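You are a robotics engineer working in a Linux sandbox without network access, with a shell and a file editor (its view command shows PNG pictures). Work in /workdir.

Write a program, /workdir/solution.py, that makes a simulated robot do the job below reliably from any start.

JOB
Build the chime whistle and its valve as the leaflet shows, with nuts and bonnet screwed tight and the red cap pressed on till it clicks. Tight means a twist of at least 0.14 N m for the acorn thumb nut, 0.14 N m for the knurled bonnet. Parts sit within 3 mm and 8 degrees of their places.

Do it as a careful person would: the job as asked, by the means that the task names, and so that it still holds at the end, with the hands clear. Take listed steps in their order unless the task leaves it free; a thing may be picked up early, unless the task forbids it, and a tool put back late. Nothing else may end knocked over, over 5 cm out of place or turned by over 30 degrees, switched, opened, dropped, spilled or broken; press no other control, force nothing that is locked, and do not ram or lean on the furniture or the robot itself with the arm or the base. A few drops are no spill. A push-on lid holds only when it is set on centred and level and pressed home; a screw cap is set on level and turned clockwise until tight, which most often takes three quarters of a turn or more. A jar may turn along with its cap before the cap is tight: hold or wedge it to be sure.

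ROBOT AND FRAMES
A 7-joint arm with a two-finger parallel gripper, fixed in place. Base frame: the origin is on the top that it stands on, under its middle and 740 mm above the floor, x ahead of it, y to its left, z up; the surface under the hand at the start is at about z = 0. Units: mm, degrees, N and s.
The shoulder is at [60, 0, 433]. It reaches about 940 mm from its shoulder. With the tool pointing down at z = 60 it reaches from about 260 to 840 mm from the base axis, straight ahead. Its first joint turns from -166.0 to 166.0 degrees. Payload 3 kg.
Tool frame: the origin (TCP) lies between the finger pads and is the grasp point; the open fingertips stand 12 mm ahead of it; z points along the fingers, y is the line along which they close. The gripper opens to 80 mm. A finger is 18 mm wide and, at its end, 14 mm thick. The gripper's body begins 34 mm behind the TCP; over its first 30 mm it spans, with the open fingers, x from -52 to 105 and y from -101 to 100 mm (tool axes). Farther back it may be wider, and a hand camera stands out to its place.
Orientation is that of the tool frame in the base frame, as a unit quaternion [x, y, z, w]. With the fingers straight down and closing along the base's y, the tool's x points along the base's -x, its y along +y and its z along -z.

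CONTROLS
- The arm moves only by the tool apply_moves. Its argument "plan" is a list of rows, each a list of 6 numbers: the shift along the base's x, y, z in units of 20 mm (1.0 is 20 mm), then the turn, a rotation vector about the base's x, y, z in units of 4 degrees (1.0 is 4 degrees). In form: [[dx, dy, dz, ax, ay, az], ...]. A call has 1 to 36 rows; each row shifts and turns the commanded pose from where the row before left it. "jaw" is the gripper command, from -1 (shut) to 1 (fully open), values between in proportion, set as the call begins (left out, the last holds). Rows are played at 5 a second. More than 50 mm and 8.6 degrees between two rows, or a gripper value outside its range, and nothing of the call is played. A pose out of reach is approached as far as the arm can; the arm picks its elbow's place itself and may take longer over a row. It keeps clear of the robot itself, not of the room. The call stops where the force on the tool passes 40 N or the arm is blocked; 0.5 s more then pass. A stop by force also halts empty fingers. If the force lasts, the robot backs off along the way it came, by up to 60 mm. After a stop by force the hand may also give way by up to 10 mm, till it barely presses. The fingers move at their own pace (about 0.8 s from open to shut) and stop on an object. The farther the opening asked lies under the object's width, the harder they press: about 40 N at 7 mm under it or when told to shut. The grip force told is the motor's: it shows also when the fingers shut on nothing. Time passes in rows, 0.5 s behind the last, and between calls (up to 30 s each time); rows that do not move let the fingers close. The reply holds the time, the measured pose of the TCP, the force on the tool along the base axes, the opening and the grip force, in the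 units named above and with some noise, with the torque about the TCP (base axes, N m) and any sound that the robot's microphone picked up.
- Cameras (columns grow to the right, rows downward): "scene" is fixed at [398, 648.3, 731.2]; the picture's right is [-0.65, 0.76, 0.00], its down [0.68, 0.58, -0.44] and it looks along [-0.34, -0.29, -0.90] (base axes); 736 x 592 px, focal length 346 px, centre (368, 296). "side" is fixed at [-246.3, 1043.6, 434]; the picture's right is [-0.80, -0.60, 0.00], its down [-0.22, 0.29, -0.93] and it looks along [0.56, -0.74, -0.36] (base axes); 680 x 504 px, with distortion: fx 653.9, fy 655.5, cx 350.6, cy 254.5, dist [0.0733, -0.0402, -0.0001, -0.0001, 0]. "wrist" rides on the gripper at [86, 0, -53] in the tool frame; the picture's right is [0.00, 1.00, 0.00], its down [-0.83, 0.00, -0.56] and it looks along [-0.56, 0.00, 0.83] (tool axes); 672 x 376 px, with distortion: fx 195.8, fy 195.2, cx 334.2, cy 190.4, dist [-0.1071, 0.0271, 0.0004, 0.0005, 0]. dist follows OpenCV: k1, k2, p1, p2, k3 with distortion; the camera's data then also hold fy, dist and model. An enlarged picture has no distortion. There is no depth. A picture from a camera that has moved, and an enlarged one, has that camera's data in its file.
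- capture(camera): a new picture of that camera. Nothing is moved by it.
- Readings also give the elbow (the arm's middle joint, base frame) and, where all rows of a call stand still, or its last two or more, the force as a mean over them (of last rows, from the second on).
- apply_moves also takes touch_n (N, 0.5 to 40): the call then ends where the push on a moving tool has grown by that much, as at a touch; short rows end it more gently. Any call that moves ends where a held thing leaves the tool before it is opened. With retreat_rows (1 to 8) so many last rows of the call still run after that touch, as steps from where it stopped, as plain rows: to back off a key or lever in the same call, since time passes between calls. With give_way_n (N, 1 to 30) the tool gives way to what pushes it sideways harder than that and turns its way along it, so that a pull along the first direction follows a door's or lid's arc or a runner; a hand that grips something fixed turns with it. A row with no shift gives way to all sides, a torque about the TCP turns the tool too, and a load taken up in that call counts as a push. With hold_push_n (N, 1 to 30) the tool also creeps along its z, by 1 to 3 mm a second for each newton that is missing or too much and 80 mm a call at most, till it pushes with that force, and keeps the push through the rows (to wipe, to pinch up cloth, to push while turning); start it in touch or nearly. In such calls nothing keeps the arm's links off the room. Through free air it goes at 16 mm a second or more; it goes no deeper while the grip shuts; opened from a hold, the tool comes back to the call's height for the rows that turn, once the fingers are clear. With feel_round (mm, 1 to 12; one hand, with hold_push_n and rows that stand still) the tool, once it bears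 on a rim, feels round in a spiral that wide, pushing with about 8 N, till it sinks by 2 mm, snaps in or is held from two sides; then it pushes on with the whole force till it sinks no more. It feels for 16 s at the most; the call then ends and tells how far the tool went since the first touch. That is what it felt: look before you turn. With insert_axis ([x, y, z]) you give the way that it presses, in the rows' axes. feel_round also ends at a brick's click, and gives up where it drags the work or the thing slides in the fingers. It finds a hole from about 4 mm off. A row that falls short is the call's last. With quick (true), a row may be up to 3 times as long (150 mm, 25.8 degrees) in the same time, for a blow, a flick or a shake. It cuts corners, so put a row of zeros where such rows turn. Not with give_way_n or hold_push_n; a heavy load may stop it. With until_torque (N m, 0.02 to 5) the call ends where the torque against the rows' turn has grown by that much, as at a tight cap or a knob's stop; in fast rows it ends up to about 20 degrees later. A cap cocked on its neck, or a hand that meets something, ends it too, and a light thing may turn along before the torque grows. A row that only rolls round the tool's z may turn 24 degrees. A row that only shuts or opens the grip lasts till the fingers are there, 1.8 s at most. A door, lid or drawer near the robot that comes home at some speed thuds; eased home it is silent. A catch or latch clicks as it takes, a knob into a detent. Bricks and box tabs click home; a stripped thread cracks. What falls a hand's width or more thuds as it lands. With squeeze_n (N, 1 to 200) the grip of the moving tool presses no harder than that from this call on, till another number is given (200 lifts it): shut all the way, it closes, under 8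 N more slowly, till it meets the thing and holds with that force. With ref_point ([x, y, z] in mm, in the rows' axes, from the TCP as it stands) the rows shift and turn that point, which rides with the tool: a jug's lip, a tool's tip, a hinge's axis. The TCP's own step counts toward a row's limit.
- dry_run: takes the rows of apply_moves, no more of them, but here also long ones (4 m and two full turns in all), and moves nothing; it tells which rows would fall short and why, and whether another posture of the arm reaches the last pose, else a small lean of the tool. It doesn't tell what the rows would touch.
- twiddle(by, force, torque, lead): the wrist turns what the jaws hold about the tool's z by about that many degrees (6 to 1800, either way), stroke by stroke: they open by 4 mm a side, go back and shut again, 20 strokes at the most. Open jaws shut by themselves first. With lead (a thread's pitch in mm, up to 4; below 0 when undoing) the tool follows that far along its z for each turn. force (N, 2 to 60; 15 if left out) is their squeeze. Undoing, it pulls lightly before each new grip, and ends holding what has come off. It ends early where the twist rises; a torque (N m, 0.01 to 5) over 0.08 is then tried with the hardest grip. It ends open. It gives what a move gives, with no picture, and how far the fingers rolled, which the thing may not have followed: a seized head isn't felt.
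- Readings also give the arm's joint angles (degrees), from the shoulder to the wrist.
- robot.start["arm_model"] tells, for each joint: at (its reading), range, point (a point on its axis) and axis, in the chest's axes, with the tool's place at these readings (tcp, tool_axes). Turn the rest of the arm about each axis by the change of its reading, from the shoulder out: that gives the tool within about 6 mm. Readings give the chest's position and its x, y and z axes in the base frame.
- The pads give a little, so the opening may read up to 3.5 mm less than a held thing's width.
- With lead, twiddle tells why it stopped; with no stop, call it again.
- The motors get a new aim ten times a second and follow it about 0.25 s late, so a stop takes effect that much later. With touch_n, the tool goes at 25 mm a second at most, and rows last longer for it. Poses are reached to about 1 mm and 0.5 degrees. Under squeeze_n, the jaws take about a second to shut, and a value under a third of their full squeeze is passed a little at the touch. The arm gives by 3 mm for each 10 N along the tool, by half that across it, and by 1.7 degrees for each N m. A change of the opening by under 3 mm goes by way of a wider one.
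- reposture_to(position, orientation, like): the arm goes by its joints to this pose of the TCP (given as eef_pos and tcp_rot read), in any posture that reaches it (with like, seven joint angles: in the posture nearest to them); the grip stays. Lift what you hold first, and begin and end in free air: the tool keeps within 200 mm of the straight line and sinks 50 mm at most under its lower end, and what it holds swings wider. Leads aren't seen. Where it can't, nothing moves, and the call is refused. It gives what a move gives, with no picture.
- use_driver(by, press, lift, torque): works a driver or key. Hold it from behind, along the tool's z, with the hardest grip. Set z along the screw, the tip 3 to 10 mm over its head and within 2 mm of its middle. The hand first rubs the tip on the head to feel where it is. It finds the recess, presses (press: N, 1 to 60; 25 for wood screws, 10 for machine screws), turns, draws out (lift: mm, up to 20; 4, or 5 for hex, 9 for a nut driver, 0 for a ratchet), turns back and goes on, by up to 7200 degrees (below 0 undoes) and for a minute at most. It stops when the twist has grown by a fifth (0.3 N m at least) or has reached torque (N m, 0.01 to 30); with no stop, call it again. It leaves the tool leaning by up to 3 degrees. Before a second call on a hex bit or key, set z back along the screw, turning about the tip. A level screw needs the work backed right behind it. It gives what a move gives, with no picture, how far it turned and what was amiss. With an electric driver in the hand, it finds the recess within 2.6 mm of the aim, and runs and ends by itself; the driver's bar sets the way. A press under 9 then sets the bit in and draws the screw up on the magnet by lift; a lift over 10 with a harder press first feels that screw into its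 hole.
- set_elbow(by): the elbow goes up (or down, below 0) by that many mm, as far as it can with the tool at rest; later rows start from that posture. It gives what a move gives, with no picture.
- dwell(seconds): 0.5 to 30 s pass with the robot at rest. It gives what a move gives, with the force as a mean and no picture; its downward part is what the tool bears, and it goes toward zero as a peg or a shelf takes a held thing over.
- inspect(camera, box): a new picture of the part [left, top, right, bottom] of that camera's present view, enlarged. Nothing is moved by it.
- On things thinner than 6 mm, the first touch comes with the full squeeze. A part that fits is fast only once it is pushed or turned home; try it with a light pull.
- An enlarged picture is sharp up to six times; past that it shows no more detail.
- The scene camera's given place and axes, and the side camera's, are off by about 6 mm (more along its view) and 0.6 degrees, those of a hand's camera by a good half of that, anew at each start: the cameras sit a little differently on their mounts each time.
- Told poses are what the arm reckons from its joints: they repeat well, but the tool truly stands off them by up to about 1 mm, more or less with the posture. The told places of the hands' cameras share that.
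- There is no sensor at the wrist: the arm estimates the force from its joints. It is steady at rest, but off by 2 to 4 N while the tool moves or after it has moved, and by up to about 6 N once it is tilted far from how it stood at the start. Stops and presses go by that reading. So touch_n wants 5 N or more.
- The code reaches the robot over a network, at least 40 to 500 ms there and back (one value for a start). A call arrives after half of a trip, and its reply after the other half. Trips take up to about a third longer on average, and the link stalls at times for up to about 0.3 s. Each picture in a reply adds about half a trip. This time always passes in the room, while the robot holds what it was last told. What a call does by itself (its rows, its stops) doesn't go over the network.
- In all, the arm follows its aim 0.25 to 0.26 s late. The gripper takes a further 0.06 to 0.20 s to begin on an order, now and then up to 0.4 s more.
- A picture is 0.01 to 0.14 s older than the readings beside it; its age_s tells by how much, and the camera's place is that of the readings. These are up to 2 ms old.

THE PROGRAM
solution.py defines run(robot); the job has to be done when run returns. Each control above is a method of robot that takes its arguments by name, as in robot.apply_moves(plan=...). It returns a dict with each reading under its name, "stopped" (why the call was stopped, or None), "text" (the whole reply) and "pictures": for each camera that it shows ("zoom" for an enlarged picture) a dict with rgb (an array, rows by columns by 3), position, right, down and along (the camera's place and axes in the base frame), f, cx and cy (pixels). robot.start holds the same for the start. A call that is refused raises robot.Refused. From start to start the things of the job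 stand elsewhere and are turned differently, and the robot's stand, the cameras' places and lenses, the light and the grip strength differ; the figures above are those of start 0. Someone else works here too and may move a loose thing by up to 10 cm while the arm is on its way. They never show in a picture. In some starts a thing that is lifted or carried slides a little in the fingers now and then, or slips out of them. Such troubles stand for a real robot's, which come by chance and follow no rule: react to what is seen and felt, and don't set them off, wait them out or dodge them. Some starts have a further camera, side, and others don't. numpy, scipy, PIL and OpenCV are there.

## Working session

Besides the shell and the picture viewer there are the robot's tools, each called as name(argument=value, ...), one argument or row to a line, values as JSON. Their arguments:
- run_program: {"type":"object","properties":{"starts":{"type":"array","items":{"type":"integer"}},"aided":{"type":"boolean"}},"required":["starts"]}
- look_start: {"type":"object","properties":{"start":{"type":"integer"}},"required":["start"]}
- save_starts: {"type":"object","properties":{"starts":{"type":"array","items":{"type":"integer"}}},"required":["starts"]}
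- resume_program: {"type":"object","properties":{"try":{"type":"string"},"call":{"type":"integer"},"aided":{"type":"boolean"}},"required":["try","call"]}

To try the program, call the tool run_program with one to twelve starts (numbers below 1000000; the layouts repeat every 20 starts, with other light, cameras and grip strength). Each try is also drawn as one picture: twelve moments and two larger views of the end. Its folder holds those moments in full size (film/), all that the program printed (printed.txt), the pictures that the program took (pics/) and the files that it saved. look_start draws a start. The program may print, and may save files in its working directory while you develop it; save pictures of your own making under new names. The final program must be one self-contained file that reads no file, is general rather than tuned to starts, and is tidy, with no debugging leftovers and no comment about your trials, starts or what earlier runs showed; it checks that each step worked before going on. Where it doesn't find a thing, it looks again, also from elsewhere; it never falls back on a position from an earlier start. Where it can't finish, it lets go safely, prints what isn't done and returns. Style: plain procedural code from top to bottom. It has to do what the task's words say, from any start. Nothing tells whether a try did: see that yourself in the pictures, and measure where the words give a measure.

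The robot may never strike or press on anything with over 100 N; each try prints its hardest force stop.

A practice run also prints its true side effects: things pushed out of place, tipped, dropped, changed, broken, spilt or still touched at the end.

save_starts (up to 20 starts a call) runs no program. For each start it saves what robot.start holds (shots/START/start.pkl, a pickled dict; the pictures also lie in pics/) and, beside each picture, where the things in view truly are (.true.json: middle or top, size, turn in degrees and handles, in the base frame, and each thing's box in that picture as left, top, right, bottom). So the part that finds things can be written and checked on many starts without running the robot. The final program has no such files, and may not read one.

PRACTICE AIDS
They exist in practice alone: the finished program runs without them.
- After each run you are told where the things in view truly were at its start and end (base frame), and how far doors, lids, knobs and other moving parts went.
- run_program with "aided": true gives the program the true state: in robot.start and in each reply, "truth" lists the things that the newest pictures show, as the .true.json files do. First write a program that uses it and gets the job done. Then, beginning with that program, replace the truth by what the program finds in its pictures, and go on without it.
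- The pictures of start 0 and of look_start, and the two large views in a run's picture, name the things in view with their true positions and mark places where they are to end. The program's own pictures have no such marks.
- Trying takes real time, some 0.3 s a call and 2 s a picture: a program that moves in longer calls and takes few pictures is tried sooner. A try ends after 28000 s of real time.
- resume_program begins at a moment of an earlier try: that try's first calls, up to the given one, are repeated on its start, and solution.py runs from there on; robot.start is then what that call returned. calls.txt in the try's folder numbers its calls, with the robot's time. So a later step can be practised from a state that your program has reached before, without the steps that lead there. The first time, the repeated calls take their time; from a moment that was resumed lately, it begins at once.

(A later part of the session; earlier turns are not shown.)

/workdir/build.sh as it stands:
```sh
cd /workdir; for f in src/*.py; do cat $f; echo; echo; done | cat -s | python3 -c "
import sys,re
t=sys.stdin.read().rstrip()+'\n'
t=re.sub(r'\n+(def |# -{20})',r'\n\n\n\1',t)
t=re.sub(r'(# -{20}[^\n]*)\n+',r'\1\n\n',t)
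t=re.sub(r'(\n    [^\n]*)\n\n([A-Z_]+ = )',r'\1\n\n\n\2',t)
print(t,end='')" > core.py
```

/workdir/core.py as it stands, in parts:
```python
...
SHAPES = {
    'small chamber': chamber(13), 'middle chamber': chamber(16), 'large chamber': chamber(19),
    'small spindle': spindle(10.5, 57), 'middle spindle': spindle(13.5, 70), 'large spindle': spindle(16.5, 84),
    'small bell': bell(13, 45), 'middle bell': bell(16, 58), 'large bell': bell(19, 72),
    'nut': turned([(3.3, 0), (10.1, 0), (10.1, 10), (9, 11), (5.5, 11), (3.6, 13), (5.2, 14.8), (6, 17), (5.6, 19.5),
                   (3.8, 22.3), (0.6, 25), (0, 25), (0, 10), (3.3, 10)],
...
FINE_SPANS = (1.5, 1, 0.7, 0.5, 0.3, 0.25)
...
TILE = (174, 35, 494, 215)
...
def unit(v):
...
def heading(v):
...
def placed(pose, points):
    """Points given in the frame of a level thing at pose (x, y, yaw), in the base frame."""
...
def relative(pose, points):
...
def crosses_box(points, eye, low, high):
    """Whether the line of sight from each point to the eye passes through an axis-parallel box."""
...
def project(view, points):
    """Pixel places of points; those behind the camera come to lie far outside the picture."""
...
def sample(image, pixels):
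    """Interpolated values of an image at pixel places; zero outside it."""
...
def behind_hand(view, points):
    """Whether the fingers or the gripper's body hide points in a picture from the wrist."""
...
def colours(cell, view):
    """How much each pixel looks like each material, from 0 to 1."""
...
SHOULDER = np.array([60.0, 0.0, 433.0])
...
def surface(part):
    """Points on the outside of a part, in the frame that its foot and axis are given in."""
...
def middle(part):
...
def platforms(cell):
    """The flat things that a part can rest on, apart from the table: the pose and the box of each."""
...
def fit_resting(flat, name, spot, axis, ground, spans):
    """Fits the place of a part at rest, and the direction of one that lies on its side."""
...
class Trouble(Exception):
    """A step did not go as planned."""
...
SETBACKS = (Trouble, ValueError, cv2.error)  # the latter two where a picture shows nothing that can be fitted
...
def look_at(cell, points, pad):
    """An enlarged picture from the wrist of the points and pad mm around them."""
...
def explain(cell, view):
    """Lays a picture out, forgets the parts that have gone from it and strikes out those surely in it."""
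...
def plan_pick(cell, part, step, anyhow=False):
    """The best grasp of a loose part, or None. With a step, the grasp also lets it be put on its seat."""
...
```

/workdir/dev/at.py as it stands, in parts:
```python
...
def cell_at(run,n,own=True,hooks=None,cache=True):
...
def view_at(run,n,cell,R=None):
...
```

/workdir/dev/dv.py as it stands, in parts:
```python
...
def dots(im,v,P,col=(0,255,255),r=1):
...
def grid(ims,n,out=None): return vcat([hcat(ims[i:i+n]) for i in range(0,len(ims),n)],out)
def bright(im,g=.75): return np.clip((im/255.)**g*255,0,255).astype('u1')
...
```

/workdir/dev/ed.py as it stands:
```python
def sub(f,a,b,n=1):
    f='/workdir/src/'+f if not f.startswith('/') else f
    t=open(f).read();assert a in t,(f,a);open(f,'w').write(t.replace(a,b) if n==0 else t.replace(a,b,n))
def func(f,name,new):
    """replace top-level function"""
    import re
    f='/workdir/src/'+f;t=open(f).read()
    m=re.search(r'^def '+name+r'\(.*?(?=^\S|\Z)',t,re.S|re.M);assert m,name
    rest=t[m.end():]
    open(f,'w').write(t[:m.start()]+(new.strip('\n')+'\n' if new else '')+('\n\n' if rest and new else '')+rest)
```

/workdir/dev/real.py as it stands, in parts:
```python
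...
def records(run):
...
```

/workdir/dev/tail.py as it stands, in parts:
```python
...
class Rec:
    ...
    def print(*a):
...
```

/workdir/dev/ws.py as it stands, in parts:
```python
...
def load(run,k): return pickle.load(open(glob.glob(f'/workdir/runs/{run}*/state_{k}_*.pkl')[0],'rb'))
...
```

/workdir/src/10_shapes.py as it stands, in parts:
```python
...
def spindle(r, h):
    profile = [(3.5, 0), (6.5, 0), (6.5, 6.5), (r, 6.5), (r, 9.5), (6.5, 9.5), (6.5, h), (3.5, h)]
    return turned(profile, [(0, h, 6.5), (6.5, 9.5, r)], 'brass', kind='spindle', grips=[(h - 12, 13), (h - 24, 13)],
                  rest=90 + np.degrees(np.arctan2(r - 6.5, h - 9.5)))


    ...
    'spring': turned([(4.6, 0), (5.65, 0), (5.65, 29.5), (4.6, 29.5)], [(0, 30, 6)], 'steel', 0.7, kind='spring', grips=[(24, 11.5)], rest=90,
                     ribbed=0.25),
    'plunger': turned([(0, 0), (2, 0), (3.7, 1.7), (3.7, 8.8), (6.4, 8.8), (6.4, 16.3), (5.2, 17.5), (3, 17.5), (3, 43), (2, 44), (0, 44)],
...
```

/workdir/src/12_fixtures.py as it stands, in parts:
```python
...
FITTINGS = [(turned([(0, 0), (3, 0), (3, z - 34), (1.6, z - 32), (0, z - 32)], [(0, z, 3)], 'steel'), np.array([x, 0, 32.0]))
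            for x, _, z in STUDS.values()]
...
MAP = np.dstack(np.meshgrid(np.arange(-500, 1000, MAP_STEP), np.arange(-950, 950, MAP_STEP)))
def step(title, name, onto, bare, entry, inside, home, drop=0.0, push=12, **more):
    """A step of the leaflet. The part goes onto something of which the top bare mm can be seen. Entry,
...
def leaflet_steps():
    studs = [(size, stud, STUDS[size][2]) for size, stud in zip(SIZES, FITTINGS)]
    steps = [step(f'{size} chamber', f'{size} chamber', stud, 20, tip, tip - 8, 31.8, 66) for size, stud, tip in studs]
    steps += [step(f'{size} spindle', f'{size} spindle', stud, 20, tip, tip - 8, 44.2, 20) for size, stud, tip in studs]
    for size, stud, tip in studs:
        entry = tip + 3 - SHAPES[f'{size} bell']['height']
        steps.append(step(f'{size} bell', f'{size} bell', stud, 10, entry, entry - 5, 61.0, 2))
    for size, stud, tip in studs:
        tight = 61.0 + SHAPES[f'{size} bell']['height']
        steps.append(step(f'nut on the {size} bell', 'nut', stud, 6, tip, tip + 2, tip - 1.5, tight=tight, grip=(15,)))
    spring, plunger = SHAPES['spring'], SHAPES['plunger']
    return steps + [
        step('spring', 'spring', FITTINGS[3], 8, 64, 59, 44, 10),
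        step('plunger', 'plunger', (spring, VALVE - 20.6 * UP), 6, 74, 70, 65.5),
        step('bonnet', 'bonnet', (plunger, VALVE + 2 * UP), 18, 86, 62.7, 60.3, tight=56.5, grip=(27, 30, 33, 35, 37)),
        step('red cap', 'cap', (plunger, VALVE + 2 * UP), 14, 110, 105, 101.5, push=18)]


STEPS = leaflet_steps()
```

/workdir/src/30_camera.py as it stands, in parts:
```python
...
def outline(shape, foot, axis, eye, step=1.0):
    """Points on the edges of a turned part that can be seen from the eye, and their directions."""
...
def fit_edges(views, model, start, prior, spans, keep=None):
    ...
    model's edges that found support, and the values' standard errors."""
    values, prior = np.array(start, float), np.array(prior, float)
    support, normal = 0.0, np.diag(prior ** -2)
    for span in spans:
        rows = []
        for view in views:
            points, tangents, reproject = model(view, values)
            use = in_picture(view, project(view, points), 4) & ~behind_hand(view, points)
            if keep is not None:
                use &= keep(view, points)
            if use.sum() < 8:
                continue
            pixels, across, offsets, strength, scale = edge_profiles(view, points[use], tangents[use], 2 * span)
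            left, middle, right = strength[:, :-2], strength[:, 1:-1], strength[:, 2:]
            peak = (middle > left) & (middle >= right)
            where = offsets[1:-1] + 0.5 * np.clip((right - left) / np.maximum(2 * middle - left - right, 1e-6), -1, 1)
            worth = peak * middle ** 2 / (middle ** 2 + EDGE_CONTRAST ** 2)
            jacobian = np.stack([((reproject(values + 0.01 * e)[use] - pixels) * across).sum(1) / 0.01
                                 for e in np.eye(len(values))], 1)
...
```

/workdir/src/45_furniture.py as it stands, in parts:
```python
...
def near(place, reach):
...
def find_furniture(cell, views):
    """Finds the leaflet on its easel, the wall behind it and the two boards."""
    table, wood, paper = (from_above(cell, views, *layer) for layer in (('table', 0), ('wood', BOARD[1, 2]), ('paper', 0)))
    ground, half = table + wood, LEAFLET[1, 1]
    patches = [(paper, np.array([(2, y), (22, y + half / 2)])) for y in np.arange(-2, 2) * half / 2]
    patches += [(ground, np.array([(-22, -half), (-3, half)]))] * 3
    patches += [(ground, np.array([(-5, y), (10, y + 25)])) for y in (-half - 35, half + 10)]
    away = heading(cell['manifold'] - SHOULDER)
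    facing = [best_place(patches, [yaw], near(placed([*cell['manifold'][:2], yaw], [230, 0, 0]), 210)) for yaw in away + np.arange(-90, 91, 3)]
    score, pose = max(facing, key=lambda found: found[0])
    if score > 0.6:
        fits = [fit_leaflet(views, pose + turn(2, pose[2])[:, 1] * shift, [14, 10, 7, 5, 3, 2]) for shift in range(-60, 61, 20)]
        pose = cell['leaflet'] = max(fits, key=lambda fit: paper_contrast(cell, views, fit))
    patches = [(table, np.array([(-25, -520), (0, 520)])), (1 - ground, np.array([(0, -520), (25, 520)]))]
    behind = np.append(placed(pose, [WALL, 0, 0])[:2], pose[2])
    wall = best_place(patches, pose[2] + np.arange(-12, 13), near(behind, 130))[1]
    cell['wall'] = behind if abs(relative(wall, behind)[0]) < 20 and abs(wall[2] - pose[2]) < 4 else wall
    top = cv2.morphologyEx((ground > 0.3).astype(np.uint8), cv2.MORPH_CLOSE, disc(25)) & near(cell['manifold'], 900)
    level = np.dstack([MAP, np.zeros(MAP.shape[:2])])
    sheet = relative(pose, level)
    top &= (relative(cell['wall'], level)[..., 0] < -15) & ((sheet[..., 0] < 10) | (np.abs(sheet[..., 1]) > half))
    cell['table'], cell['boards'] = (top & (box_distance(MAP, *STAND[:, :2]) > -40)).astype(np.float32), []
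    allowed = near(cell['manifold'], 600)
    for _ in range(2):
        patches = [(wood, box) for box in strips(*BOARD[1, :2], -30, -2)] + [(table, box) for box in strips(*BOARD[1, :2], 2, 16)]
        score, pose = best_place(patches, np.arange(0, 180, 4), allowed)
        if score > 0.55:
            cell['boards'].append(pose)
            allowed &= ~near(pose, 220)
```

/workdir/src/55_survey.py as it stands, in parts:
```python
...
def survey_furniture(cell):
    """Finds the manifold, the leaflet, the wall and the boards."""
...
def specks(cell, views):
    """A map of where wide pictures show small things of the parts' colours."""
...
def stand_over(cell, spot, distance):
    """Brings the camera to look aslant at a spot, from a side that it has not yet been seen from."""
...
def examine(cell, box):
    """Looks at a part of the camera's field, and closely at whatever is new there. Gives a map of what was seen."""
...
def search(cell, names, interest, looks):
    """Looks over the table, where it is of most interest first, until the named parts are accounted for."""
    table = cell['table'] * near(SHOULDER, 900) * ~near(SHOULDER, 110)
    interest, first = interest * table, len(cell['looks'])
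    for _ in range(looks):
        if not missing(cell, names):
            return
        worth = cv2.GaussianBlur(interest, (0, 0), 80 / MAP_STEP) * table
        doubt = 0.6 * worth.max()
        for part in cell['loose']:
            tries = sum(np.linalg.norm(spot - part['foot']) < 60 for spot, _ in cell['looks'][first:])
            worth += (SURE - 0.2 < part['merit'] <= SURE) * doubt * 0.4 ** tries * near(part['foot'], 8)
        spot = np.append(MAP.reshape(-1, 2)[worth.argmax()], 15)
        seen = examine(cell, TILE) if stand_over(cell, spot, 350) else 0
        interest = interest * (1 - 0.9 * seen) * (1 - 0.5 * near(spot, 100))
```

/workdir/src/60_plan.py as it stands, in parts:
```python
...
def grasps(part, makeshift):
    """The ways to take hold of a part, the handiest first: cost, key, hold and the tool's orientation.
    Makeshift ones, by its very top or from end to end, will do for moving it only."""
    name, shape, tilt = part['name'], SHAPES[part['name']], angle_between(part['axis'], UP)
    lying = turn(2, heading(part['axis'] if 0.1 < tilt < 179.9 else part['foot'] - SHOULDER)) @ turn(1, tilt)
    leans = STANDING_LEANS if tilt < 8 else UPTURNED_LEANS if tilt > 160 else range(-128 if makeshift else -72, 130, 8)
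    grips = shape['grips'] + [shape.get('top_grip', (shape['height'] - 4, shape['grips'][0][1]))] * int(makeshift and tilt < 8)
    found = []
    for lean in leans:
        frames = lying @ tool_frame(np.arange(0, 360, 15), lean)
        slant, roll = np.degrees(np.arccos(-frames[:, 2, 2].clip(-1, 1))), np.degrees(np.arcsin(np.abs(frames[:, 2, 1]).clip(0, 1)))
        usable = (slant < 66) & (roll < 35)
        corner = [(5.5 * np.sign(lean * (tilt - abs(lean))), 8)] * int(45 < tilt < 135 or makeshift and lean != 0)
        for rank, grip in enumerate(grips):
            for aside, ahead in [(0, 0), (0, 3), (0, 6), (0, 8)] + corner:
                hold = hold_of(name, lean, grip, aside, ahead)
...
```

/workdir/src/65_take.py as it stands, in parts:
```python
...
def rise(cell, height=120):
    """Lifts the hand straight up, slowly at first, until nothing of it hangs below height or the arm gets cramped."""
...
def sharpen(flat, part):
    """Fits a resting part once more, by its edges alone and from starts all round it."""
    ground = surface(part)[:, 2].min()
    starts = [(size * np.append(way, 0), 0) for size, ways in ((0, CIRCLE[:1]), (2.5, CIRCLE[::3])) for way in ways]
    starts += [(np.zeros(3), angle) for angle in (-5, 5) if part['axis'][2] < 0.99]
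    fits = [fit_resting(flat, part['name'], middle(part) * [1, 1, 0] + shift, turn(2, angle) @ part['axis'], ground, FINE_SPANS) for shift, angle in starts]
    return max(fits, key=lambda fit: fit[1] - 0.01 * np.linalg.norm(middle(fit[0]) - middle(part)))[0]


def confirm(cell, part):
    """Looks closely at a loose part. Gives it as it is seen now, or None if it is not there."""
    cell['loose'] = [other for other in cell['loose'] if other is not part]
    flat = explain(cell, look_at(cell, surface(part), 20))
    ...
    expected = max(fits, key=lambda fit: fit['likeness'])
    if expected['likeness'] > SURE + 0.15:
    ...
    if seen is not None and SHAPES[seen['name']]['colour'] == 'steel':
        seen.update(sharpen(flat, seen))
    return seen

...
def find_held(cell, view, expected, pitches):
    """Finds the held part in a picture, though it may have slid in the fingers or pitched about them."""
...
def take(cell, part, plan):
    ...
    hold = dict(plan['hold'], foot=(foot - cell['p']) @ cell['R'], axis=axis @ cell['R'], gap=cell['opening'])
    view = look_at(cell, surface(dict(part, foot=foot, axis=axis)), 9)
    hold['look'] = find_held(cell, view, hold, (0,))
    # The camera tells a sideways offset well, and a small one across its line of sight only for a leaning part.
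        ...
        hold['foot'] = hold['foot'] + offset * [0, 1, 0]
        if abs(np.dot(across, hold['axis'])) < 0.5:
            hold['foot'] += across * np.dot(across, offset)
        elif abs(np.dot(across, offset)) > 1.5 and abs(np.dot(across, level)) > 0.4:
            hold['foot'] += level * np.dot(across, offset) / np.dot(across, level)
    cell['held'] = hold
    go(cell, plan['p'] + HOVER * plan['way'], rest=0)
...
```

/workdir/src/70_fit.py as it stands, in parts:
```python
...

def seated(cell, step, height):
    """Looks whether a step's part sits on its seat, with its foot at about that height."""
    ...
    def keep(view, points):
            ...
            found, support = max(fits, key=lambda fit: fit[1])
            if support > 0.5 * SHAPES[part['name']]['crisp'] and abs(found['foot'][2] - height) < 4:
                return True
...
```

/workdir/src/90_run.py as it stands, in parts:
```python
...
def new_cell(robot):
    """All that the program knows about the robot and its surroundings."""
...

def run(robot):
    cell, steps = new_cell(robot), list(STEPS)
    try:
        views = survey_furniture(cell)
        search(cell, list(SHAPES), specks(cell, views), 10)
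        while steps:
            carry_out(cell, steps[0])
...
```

```bash
cd /workdir; cat > /tmp/e.py <<'EOF'
from ed import *
sub('45_furniture.py',"""& near(cell['manifold'], 900)
""","""& near(cell['manifold'], 780)
    top &= np.abs(heading((MAP - SHOULDER[:2]).T).T + 22) < 132
""")
sub('55_survey.py',"""        seen = examine(cell, TILE) if stand_over(cell, spot, 350) else 0
""","""        try:
            seen = examine(cell, TILE) if stand_over(cell, spot, 350) else 0
        except SETBACKS as trouble:
            print(f'While searching: {trouble}')
            seen = 0
""")
sub('90_run.py',"""def run(robot):
    cell, steps = new_cell(robot), list(STEPS)
    try:
        views = survey_furniture(cell)
        search(cell, list(SHAPES), specks(cell, views), 10)
""","""def survey(cell):
    \"\"\"Finds the big things and the parts, trying again after a setback.\"\"\"
    for _ in range(3):
        try:
            return search(cell, list(SHAPES), specks(cell, survey_furniture(cell)), 10)
        except SETBACKS as trouble:
            print(f'While surveying: {trouble}')
            rise(cell, 300)
    raise Trouble('the table could not be surveyed')


def run(robot):
    cell, steps = new_cell(robot), list(STEPS)
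    try:
        survey(cell)
""")
sub('70_fit.py',"""def seated(cell, step, height):""","""def shows_colour(cell, view, part):
    \"\"\"Whether a picture has an upright part's colour where its upper end should be.\"\"\"
    shape = SHAPES[part['name']]
    points = part['foot'] + shape['skin'][shape['skin'][:, 2] > 0.7 * shape['height']] * [0.7, 0.7, 1]
    shares = sample(colours(cell, view)[shape['colour']], project(view, points[~behind_hand(view, points)]))
    return shares.sum() > 0.35 * shape['filled'] ** 2 * len(shares)


def seated(cell, step, height):""")
sub('70_fit.py',"""            if support > 0.5 * SHAPES[part['name']]['crisp'] and abs(found['foot'][2] - height) < 4:""",
"""            if support > 0.5 * SHAPES[part['name']]['crisp'] and abs(found['foot'][2] - height) < 4 and shows_colour(cell, view, part):""")
sub('12_fixtures.py',"step('spring', 'spring', FITTINGS[3], 8, 64, 59, 44, 10)","step('spring', 'spring', FITTINGS[3], 8, 64, 56, 44, 10)")
sub('65_take.py',"""        if abs(np.dot(across, hold['axis'])) < 0.5:
            hold['foot'] += across * np.dot(across, offset)
        elif abs(np.dot(across, offset)) > 1.5 and abs(np.dot(across, level)) > 0.4:
            hold['foot'] += level * np.dot(across, offset) / np.dot(across, level)
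""","""        if abs(np.dot(across, offset)) < 1.5:
            hold['foot'] += across * np.dot(across, offset) * (abs(np.dot(across, hold['axis'])) < 0.5)
        elif abs(np.dot(across, level)) > 0.5:
            hold['foot'] += level * np.dot(across, offset) / np.dot(across, level)
""")
EOF
dev/py /tmp/e.py; sh build.sh; cat dev/tail.py; sed -n 60,90p dev/real.py; cat > /tmp/t.py <<'EOF'
from at import *
out={}
for d in sorted(glob.glob('runs/02[3-7]_*')):
    run=os.path.basename(d);R=None
    for k in range(1,16):
        S=glob.glob(f'{d}/state_{k}_*.pkl')
        if S:
            R=R or records(run);n=int(S[0][:-4].split('_')[-1]);cell=pickle.load(open(S[0],'rb'))
            if R[n][0]!='inspect' or not cell['built']: continue
            view=view_at(run,n,cell,R);b=cell['built'][-1];part=dict(b,foot=placed(cell['manifold'],b['foot']))
            shape = SHAPES[part['name']]
            points = part['foot'] + shape['skin'][shape['skin'][:, 2] > 0.7 * shape['height']] * [0.7, 0.7, 1]
            s=sample(colours(cell, view)[shape['colour']], project(view, points[~behind_hand(view, points)]))
            out.setdefault(shape['kind'],[]).append(round(float(s.mean()),2))
for k,v in out.items(): print(k,sorted(v)[:12])
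EOF
dev/py /tmp/t.py
```

```text
# ---- practice tracing
import os, pickle, time, sys, traceback
def pack(r):
    r=dict(r)
    if 'pictures' in r: r['pictures']={k:dict(v,rgb=cv2.imencode('.png',np.asarray(v['rgb']))[1]) for k,v in r['pictures'].items() if k in('wrist','zoom')}
    return r
class Rec:
    def __init__(s,robot,n=0):
        s.robot=robot;s.start=robot.start;s.Refused=robot.Refused;s.n=n;s.t=0;s.f=open('rec.pkl','wb');pickle.dump(('start',{},pack(robot.start)),s.f)
    def __getattr__(s,control):
        def call(**a):
            try: r=getattr(s.robot,control)(**a)
            except s.Refused as e: pickle.dump((control,a,str(e)),s.f);s.log('REFUSED',control,e);raise
            s.n+=1;s.t=r.get('time',s.t);pickle.dump((control,a,pack(r) if control in('capture','inspect') else {k:v for k,v in r.items() if k!='pictures'}),s.f);s.f.flush()
            b={k:(round(v,2) if k=='jaw' else v if k!='plan' else f'{len(v)}x{(np.sum(v,0)*[20,20,20,4,4,4]).round(1)}') for k,v in a.items() if k not in('orientation','position','like','camera')}
            s.log(s.n,control[:7],*[f'{k}={v}' for k,v in b.items()],'->',*[f'{k[:3]}={r[k]}' for k in('time','eef_pos','force','wrist_torque','opening','joint angles') if k in r])
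            rest=r.get('text','').split('chest axes')[-1].split('\n')[1:] if 'eef_pos' in r else []
            if rest: s.log('    TEXT',' | '.join(rest)[:300])
            return r
        return call
    def log(s,*a):
        with open('trace.txt','a') as f: _print(*a,file=f)
    def say(s,*a): print(f'[{s.n} {s.t:.0f}s]',*a);s.log('##',*a)
_run,_carry,_print=run,carry_out,print
def run(robot):
    global carry_out,print
    np.set_printoptions(precision=2,suppress=True,linewidth=200)
    robot=Rec(robot);robot.say=lambda *a:(_print(f'[{robot.n} {robot.t:.0f}s]',*a),robot.log('##',*a));t0=time.time();n=[0]
    ks=SUBSET.get(int(os.getcwd().split('start')[-1]) if 'start' in os.getcwd() else -1)
    def print(*a):
        if ': done' in a[0]: robot.log('##',*a);n[0]=0;return
        robot.say(*a);n[0]+=1
        if sys.exc_info()[0] and not isinstance(sys.exc_info()[1],Trouble): robot.say(traceback.format_exc())
        if n[0]==MAXTROUBLE: raise Trouble('dev: too many tries')
    def carry_out(cell,step):
        k=[s['title'] for s in STEPS].index(step['title'])
        if ks is not None and k not in ks: return
        if time.time()-t0>BUDGET: raise Trouble('dev: out of time')
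        pickle.dump({k:v for k,v in cell.items() if k!='robot'},open(f'state_{k}_{robot.n}.pkl','wb'))
        _carry(cell,step)
    _run(robot)
    robot.say('end, real',round(time.time()-t0),'cpu',round(time.process_time()))
        k=[s['title'] for s in STEPS].index(step['title'])
        if ks is not None and k not in ks: return
        if time.time()-t0>budget: raise Trouble('dev: out of time')
        if isinstance(robot,Rec): snapshot(cell,f'{k}_{robot.n}')
        co(cell,step)
    core.carry_out=carry
    try: core.run(robot)
    except Replay.End: pass
    finally: core.carry_out=co
    robot.say('end, real',round(time.time()-t0),'cpu',round(time.process_time()))
chamber [0.85, 0.85, 0.85, 0.88, 0.89, 0.89, 0.9, 0.9, 0.9, 0.91, 0.91, 0.91]
spindle [0.36, 0.58, 0.67, 0.67, 0.67, 0.68, 0.7, 0.7, 0.74, 0.79, 0.8, 0.81]
bell [0.7, 0.75, 0.78, 0.8, 0.8, 0.83, 0.85, 0.86, 0.87, 0.87, 0.88, 0.88]
nut [0.53, 0.61, 0.66, 0.69, 0.71, 0.72, 0.74, 0.74, 0.75, 0.81, 0.81, 0.82]
spring [0.0, 0.52, 0.6, 0.62, 0.64, 0.65, 0.65, 0.67, 0.7, 0.72, 0.72, 0.74]
plunger [0.11, 0.34, 0.42, 0.47, 0.5, 0.52, 0.54, 0.54, 0.54, 0.58, 0.59, 0.62]
bonnet [0.25, 0.37, 0.49, 0.52, 0.54, 0.59, 0.6, 0.77, 0.77, 0.81, 0.83, 0.83]
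```

```bash
cd /workdir; cat > /tmp/e.py <<'EOF'
from ed import *
sub('70_fit.py',"""    return shares.sum() > 0.35 * shape['filled'] ** 2 * len(shares)""","""    return shares.sum() > 0.15 * len(shares)""")
sub('65_take.py',"""        if abs(np.dot(across, offset)) < 1.5:
            hold['foot'] += across * np.dot(across, offset) * (abs(np.dot(across, hold['axis'])) < 0.5)
        elif abs(np.dot(across, level)) > 0.5:
            hold['foot'] += level * np.dot(across, offset) / np.dot(across, level)
""","""        if abs(np.dot(across, offset)) > 1.5 and abs(np.dot(across, level)) > 0.45:
            hold['foot'] += level * np.dot(across, offset) / np.dot(across, level)
        elif abs(np.dot(across, hold['axis'])) < 0.5:
            hold['foot'] += across * np.clip(np.dot(across, offset), -1.5, 1.5)
""")
sub('30_camera.py',"""            if keep is not None:
                use &= keep(view, points)
""","""            for pose, box in view.get('screens', ()):
                use &= ~crosses_box(relative(pose, points), relative(pose, view['p']), box[0] + 0.7, box[1] - 0.7)
            if keep is not None:
                use &= keep(view, points)
""")
sub('65_take.py',"""        seen.update(sharpen(flat, seen))""","""        flat['view']['screens'] = platforms(cell)
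        seen.update(sharpen(flat, seen))""")
sub('65_take.py',"""    view = look_at(cell, surface(dict(part, foot=foot, axis=axis)), 9)
""","""    view = dict(look_at(cell, surface(dict(part, foot=foot, axis=axis)), 9), screens=platforms(cell))
""")
EOF
dev/py /tmp/e.py; sh build.sh; cat > /tmp/t.py <<'EOF'
from at import *
run='027_start208';R=records(run)
c=cell_at(run,498);part=[p for p in c['loose'] if p['name']=='spring'][0]
print(middle(part),c['boards'])
v=view_at(run,497,c,R);c['loose']=[p for p in c['loose'] if p is not part]
flat=explain(c,v);print(c['boards'])
ims=[]
for scr in ((),platforms(c)):
    v['screens']=scr
    for sh in (-6,-4,-2,0,2,4,6):
        f,s=fit_resting(flat,'spring',(middle(part)+sh*part['axis'])*[1,1,0],part['axis'],0,FINE_SPANS);print(sh,middle(f).round(1),round(s,2))
    p=sharpen(flat,part);print(middle(p))
    im=bright(v['rgb']);dots(im,v,outline(SHAPES['spring'],p['foot'],p['axis'],v['p'])[0],(255,0,255));ims.append(im)
c2=cell_at(run,502);v=view_at(run,501,c2,R);h=c2['held']
true=dict(h,foot=np.array([-14.5,0,11.4]))
for scr in ((),platforms(c)):
    v['screens']=scr
    for st in (dict(h,foot=h['pivot']-24*h['axis']),true):
        l=find_held(c2,v,st,(0,));print(l['foot'].round(1),l['support'])
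        p,T,_=v['tool'];im=bright(v['rgb']);dots(im,v,outline(SHAPES['spring'],p+T@l['foot'],T@l['axis'],v['p'])[0],(255,0,255));ims.append(im)
grid([cv2.resize(i,None,fx=.8,fy=.8) for i in ims],2,'/tmp/a.png')
EOF
dev/py /tmp/t.py
```

```text
[495.19 108.38   5.9 ] [array([320.28, 111.28,  11.91]), array([319.66, 690.33, 167.92])]
[array([320.27, 111.28,  11.91]), array([319.66, 690.33, 167.92])]
-6 [500.2 110.3   5.7] 0.54
-4 [499.8 110.2   5.7] 0.56
-2 [497.9 109.4   5.7] 0.54
0 [495.3 108.4   5.7] 0.59
2 [495.2 108.4   5.7] 0.59
4 [490.4 106.7   5.7] 0.54
6 [490.  106.6   5.7] 0.53
[494.99 108.31   6.14]
-6 [500.2 110.3   5.7] 0.54
-4 [499.8 110.2   5.7] 0.56
-2 [497.9 109.4   5.7] 0.54
0 [495.1 108.4   5.7] 0.58
2 [492.9 107.6   5.7] 0.64
4 [490.1 106.6   5.7] 0.69
6 [490.  106.6   5.7] 0.68
[492.58 107.49   6.15]
[-19.5   0.1   7.7] 0.7123178491913025
[-15.5   0.    4.2] 0.6613639013666417
[-17.9   0.1  12.6] 0.6787311882876923
[-14.6  -0.   11.4] 0.6697004230153594
```

View /tmp/a.png

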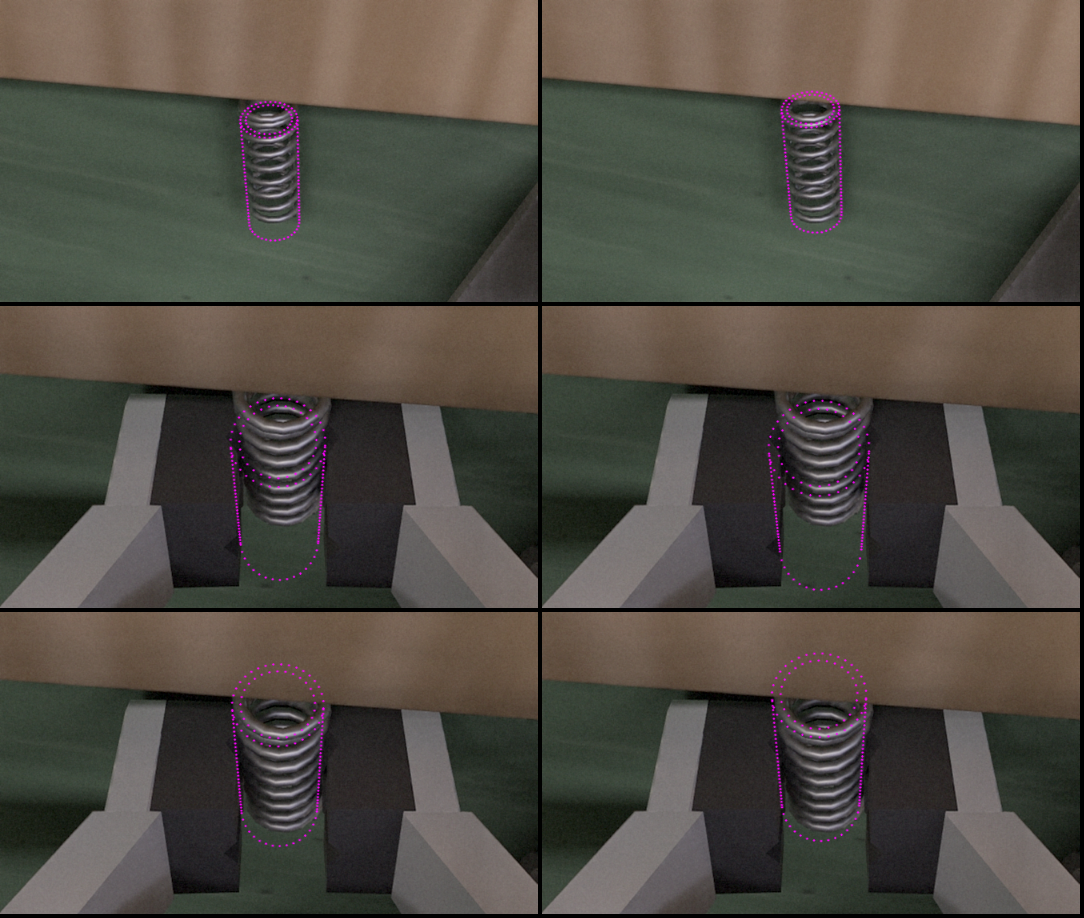

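```bash
cd /workdir; cat > /tmp/e.py <<'EOF'
from ed import *
sub('65_take.py',"""    starts += [(np.zeros(3), angle) for angle in (-5, 5) if part['axis'][2] < 0.99]
""","""    starts += [start for way in (-5, 5) for start in ((np.zeros(3), way), (way * part['axis'] * [1, 1, 0], 0)) if part['axis'][2] < 0.99]
""")
EOF
dev/py /tmp/e.py; cat mk.sh; sh mk.sh; cat dev/smoke.py; timeout 500 python3 dev/smoke.py 8 "[0,12]" 2>&1 | tail -8
```

```text
# mk.sh [subset] [maxtrouble] [budget]: self-contained traced solution
cd /workdir; sh build.sh; (cat core.py dev/tail.py; echo "SUBSET,MAXTROUBLE,BUDGET=${1:-dict()},${2:-8},${3:-4200}") > solution.py; mkdir -p cores; cp core.py cores/core_$(ls runs | tail -1 | cut -c1-3)_next.py
"""runs solution.py on the mock: smoke.py layout [subset]"""
import sys,runpy;sys.path.insert(0,'/workdir/dev')
from mock import *
os.makedirs('/tmp/smoke_start1',exist_ok=True);os.chdir('/tmp/smoke_start1')
t=open('/workdir/solution.py').read()
if len(sys.argv)>2: t+=f'\nSUBSET={{1:{sys.argv[2]}}}\n'
open('s.py','w').write(t);runpy.run_path('s.py')['run'](Mock(int(sys.argv[1])))
[76 73s] spring: the spring cannot be taken
[80 77s] spring: the spring cannot be taken
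[84 80s] spring: the spring cannot be taken
[89 89s] spring: the spring cannot be taken
[93 93s] spring: the spring cannot be taken
[97 96s] spring: the spring cannot be taken
[97 96s] Stopping: dev: too many tries. Not done: spring, plunger, bonnet, red cap.
[100 99s] end, real 105 cpu 106
```

```bash
cd /workdir; cat > /tmp/t.py <<'EOF'
from at import *
run='027_start208'
cell=pickle.load(open(glob.glob(f'runs/{run}/state_12_*')[0],'rb'));cell['tried']=[]
part=[p for p in cell['loose'] if p['name']=='spring'][0]
print(middle(part).round(1),part['axis'].round(2),part['merit'],cell['boards'],cell['leaflet'])
for mid in (middle(part),np.array([491,107,5.7])):
  for sgn in (1,-1):
    ax=sgn*unit(part['axis']);part.update(axis=ax,foot=mid-ax*14.75)
    for st in (STEPS[12],None):
        t=time.time();pl=plan_pick(cell,part,st,st is None);print(mid.round(),ax.round(2),st and 1,pl and (round(pl['cost'],1),pl['key']),round(time.time()-t,1))
EOF
dev/py /tmp/t.py
```

```text
[489.6 105.9   5.7] [-0.95 -0.31 -0.  ] 0.6585712473348162 [array([319.93, 110.27,  11.89]), array([319.66, 690.33, 167.92])] [458.93 377.94   1.44]
[490. 106.   6.] [-0.95 -0.31 -0.  ] 1 None 0.3
[490. 106.   6.] [-0.95 -0.31 -0.  ] None None 5.2
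[490. 106.   6.] [0.95 0.31 0.  ] 1 None 0.2
[490. 106.   6.] [0.95 0.31 0.  ] None (np.float64(12.5), (104, (24, 11.5), np.float64(-5.5), 8)) 3.0
[491. 107.   6.] [0.95 0.31 0.  ] 1 None 0.2
[491. 107.   6.] [0.95 0.31 0.  ] None (np.float64(12.5), (104, (24, 11.5), np.float64(-5.5), 8)) 2.9
[491. 107.   6.] [-0.95 -0.31 -0.  ] 1 (np.float64(12.9), (80, (24, 11.5), np.float64(5.5), 8)) 0.3
[491. 107.   6.] [-0.95 -0.31 -0.  ] None (np.float64(9.3), (80, (24, 11.5), np.float64(5.5), 8)) 0.2
```

```bash
cd /workdir; cat > /tmp/e.py <<'EOF'
from ed import *
sub('60_plan.py',"""    grips = shape['grips'] + [shape.get('top_grip', (shape['height'] - 4, shape['grips'][0][1]))] * int(makeshift and tilt < 8)
""","""    spare = [shape.get('top_grip', (shape['height'] - 4, shape['grips'][0][1]))] if tilt < 8 else shape.get('low_grips', [])
    grips = shape['grips'] + spare * makeshift
""")
sub('60_plan.py',"Makeshift ones, by its very top or from end to end,","Makeshift ones, by its very top, by its foot or from end to end,")
sub('10_shapes.py',"                     ribbed=0.25),","                     ribbed=0.25, low_grips=[(15, 11.5), (6, 11.5)]),")
sub('10_shapes.py',"rest=90 + np.degrees(np.arctan2(r - 6.5, h - 9.5)))","rest=90 + np.degrees(np.arctan2(r - 6.5, h - 9.5)), low_grips=[(22, 13)])")
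EOF
dev/py /tmp/e.py; sh mk.sh; dev/py /tmp/t.py; timeout 500 python3 dev/smoke.py 8 "[0,12]" 2>&1 | tail -8
```

```text
[489.6 105.9   5.7] [-0.95 -0.31 -0.  ] 0.6585712473348162 [array([319.93, 110.27,  11.89]), array([319.66, 690.33, 167.92])] [458.93 377.94   1.44]
[490. 106.   6.] [-0.95 -0.31 -0.  ] 1 None 0.2
[490. 106.   6.] [-0.95 -0.31 -0.  ] None (np.float64(10.1), (88, (6, 11.5), 0, 8)) 3.8
[490. 106.   6.] [0.95 0.31 0.  ] 1 None 0.2
[490. 106.   6.] [0.95 0.31 0.  ] None (np.float64(10.6), (104, (15, 11.5), np.float64(-5.5), 8)) 0.7
[491. 107.   6.] [0.95 0.31 0.  ] 1 None 0.2
[491. 107.   6.] [0.95 0.31 0.  ] None (np.float64(11.0), (104, (6, 11.5), np.float64(-5.5), 8)) 0.7
[491. 107.   6.] [-0.95 -0.31 -0.  ] 1 (np.float64(12.9), (80, (24, 11.5), np.float64(5.5), 8)) 0.4
[491. 107.   6.] [-0.95 -0.31 -0.  ] None (np.float64(9.3), (80, (24, 11.5), np.float64(5.5), 8)) 0.5
[76 73s] spring: the spring cannot be taken
[80 77s] spring: the spring cannot be taken
[84 80s] spring: the spring cannot be taken
[89 89s] spring: the spring cannot be taken
[93 93s] spring: the spring cannot be taken
[97 96s] spring: the spring cannot be taken
[97 96s] Stopping: dev: too many tries. Not done: spring, plunger, bonnet, red cap.
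[100 99s] end, real 181 cpu 182
```

```bash
cd /workdir; cat dev/mock.py | head -90
```

```text
"""crude kinematic stand-in for the simulator: python3 dev/mock.py layout [seed] [trouble]"""
import sys,os;sys.path.insert(0,'/workdir/dev')
from dv import *
COL=dict(brass=(190,150,50),copper=(190,120,70),steel=(150,150,160),red=(170,45,50))
class Mock:
    class Refused(Exception): pass
    def __init__(s,lay,seed=0,trouble=0,lying=0):
        s.rng=rng=np.random.default_rng(seed);s.trouble=trouble;s.t=0;s.pics=0;s.calls=0
        st=shot(lay);T=truth(lay);m=[t for t in T if t['name']=='manifold'][0]
        s.w=w=dict(manifold=np.array([*m['centre'][:2],m['yaw']],float),loose=[],built=[],held=None,boards=[],wall=None,leaflet=None)
        w.update(pickle.load(open('/workdir/dev/furn.pkl','rb'))[lay])
        for t in T:
            n='cap' if t['name']=='red cap' else t['name']
            if n in SHAPES: w['loose'].append(s.rest(n,t['centre'].astype(float),t['tilt']>5 or rng.random()<lying))
        for n in SHAPES:
            while sum(p['name']==n for p in w['loose'])<(3 if n=='nut' else 1): w['loose'].append(s.rest(n,s.free(),False,inv=(n=='cap' and lay==11)))
        s.q=np.array(st['joint angles']);s.p=np.array(st['eef_pos']);s.R=Rotation.from_quat(st['tcp_rot']).as_matrix();s.o=80.;s.force=0
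        v=as_view(st['pictures']['wrist']);s.lens=v;s.mount=((v['told_p']-s.p)@s.R,v['told_R']@s.R);s.start=st;s.turned={};s.on=None;s.sound=''
    def free(s,c=None,r=250):
        room=room_of(s.w)
        while True:
            x=np.append((placed(s.w['manifold'],[0,0,0]) if c is None else c)[:2]+s.rng.uniform(-r,r,2),30);r+=.5
            if 300<np.hypot(*x[:2])<800 and block_distance(room,x[None]+20*UP)[0]>38 and cdist(x[None,:2],room[1][:,:2]).min()>45 and all(abs(box_distance(relative(b,x)[:2],*BOARD[:,:2]))>35 for b in s.w['boards']): return x
    def rest(s,n,c,lying,inv=False):
        room=room_of(s.w)
        for _ in range(40):
            p=resting(n,c,-UP if inv else pointing(s.rng.uniform(0,360),SHAPES[n]['rest']) if lying else UP,ground_under(s.w,c));P=surface(p)
            if not lying or block_distance(room,P+.5*UP).min()>0 and cdist(P,room[1]).min()>4 and block_distance(room,P*[1,1,0]+UP*(3+ground_under(s.w,c))).min()>2.5: break
        return p
    def world(s):
        w=s.w;P=list(w['loose'])+[dict(p,foot=placed(w['manifold'],p['foot'])) for p in w['built']]
        if w['held']: P.append(dict(w['held'],foot=s.p+s.R@w['held']['foot'],axis=s.R@w['held']['axis']))
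        return P
    def render(s,v,size):
        w=s.w;im=np.zeros((*size,3),'u1');im[:]=(110,140,110);v['rgb']=im
        def box(pose,b,c,R=np.eye(3)):
            paint(v,im,placed(pose,box_edges(*b,20)[0]@R.T),[int(x*.75) for x in c]);t=b.copy();t[0,2]=t[1,2]
            if R[2,2]==1: paint(v,im,placed(pose,box_edges(*t,20)[0]),c)
        paint(v,im,placed(w['wall'],box_edges(np.array([0,-1500,0.]),np.array([0,1500,1500.]),60)[0]),(120,120,125))
        for b in w['boards']: box(b,BOARD,(205,175,140))
        box(w['leaflet'],LEAFLET,(255,255,255),turn(1,LEAFLET_LEAN));box([0,0,0],STAND,(50,50,55))
        box(w['manifold'],PLATE,(70,68,80));box(w['manifold'],BAR,COL['brass'])
        th=[(sh,placed(w['manifold'],f),UP) for sh,f in FITTINGS]+[(SHAPES[p['name']],p['foot'],p['axis']) for p in s.world()]
        def key(t):
            top=t[1]+t[2]*t[0]['height'];return -round(np.linalg.norm((t[1]-v['p'])[:2])/4)*1000+(t[1][2] if 'kind' in t[0] else 0)
        for sh,f,a in sorted(th,key=key):
            if not in_picture(v,project(v,f+a*sh['height']/2),-900): continue
            c=COL[sh['colour']]
            for k,ring in enumerate(sh['rings']): paint(v,im,f+ring@frame_about(a).T,c)
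            hi=f+a*sh['height'];r=sh['profile'][sh['profile'][:,1]==sh['height'],0]
            if np.dot(v['p']-hi,a)>0:
                for rr,g in ((r.max(),1.25),(r.min(),.6)): paint(v,im,hi+np.column_stack([rr*CIRCLE,np.zeros(20)])@frame_about(a).T,[min(255,int(x*g)) for x in c])
            for u in project(v,outline(sh,f,a,v['p'],.3)[0]): cv2.circle(im,(int(u[0]),int(u[1])),0,[int(x*.6) for x in c],-1)
            if sh.get('kind') in('chamber','spindle','bell') and abs(relative(w['manifold'],f)[1])<.1:
                for sh2,f2 in FITTINGS[:3]:
                    if abs(relative(w['manifold'],f)[0]-f2[0])<1: paint(v,im,placed(w['manifold'],np.maximum(f2+sh2['rings'][0],[-999,-999,hi[2]])),COL['steel'])
        return im
    def picture(s,box):
        s.pics+=1;L=s.lens;v=dict(p=s.p+s.R@s.mount[0],R=s.mount[1]@s.R.T,f=L['f'],c=L['c'],dist=L['dist']);size=L['rgb'].shape[:2]
        if box is not None:
            rays=sight(v,np.array([box[:2],box[2:],[box[0],box[3]],[box[2],box[1]]],float))@v['R'].T;e=rays[:,:2]/rays[:,2:];lo,hi=e.min(0),e.max(0)
            f=min(np.array([672,378])/(hi-lo));size=(378,672);v.update(f=np.array([f,f]),c=np.array([335.5,188.5])-f*(lo+hi)/2,dist=None)
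        im=s.render(v,size)
        if os.environ.get('PICS'): cv2.imwrite(f'/tmp/m{s.pics:03d}.jpg',im[...,::-1])
        return dict(rgb=im,position=v['p'],right=v['R'][0],down=v['R'][1],along=v['R'][2],f=v['f'][0],fy=v['f'][1],cx=v['c'][0]+.5,cy=v['c'][1]+.5,dist=v['dist'])
    def capture(s,camera): return dict(pictures=dict(wrist=s.picture(None)))
    def inspect(s,camera,box): return dict(pictures=dict(zoom=s.picture(box)))
    def reply(s,stop=None):
        s.calls+=1;t,s.sound=s.sound,''
        return {'stopped':stop,'text':'','heard':t or None,'time':s.t,'eef_pos':s.p.round(1).tolist(),'tcp_rot':Rotation.from_matrix(s.R).as_quat().tolist(),'opening':s.o,'grasp_force':s.force,'joint angles':s.q.tolist(),'force':[0,0,0],'wrist_torque':[0,0,0]}
    def mishap(s):
        w=s.w
        if w['held'] and s.rng.random()<s.trouble*.05:
            h=w['held'];w['held']=None;s.o=0;k=SHAPES[h['name']]['kind']
            w['loose'].append(s.rest(h['name'],s.free(s.p,80),s.rng.random()<.8,inv=k in('cap','chamber') and s.rng.random()<.4));print('   [drop]',h['name'],w['loose'][-1]['foot'],w['loose'][-1]['axis'])
        elif w['held'] and s.rng.random()<s.trouble*.05: w['held']['foot']=w['held']['foot']-2.5*w['held']['axis'];print('   [slide]')
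    def reposture_to(s,position,orientation,like):
        s.t+=.9+np.abs(np.array(like)-s.q).max()/45;s.q=np.array(like);s.p=np.array(position);s.R=Rotation.from_quat(orientation).as_matrix();s.mishap()
        w=s.w
        if not w['held'] and w['loose'] and s.p[2]<200 and s.rng.random()<s.trouble*.05:
            k=np.argmin([np.linalg.norm(p['foot']-s.p) for p in w['loose']]);p=w['loose'].pop(k);x=s.free(p['foot'],70);w['loose'].append(resting(p['name'],x,p['axis'],ground_under(w,x)));print('   [moved]',p['name'])
        if w['held'] and s.rng.random()<s.trouble*.01: w['manifold']=w['manifold']+[-30*np.cos(np.radians(w['leaflet'][2])),-30*np.sin(np.radians(w['leaflet'][2])),8];print('   [manifold moved]')
        return s.reply()
    def seat(s,h):
        foot=relative(s.w['manifold'],s.p+s.R@h['foot'])
        for st in STEPS:
            if st['name']==h['name'] and np.linalg.norm((foot-st['over'])[:2])<4 and foot[2]<st['entry']+.1: return st,foot
        return None,foot
    def jaw(s,o):
        w=s.w;s.t+=.25+abs(o-s.o)/100
```

```bash
cd /workdir; cat > /tmp/t2.py <<'EOF'
from at import *
f=sorted(glob.glob('/tmp/smoke_start1/state_12_*'),key=os.path.getmtime)[-1]
cell=pickle.load(open(f,'rb'))
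for p in cell['loose']: print(p['name'],middle(p).round(1),p['axis'].round(2))
print(cell['boards'],cell['leaflet'])
EOF
dev/py /tmp/t2.py
```

```text
middle bell [112.  628.2  29. ] [-0.  0.  1.]
middle spindle [274.8 693.1  45. ] [ 0. -0.  1.]
large chamber [499.3 652.1  10.5] [ 0. -0.  1.]
middle chamber [151.  751.3  10.5] [ 0. -0.  1.]
large spindle [419.8 774.1  52. ] [ 0. -0.  1.]
small bell [237.7 507.4  22.5] [ 0. -0.  1.]
small spindle [197.8 515.3  28.5] [0. 0. 1.]
bonnet [346.8 -35.   13. ] [ 0.45  0.89 -0.  ]
nut [223.7  72.9  22.5] [-0. -0.  1.]
nut [284.8 139.7  22.5] [0. 0. 1.]
nut [402.7 -12.1  12.5] [0. 0. 1.]
cap [341.  294.7   7.5] [0. 0. 1.]
plunger [299.9 228.5  22. ] [-0.  0.  1.]
spring [490.6 106.4   5.7] [-0.4   0.92  0.  ]
large bell [414.  515.8  36. ] [0. 0. 1.]
[array([325.84, 110.58,  12.  ]), array([321.18, 689.38, 167.75])] [457.56 376.37   3.17]
```

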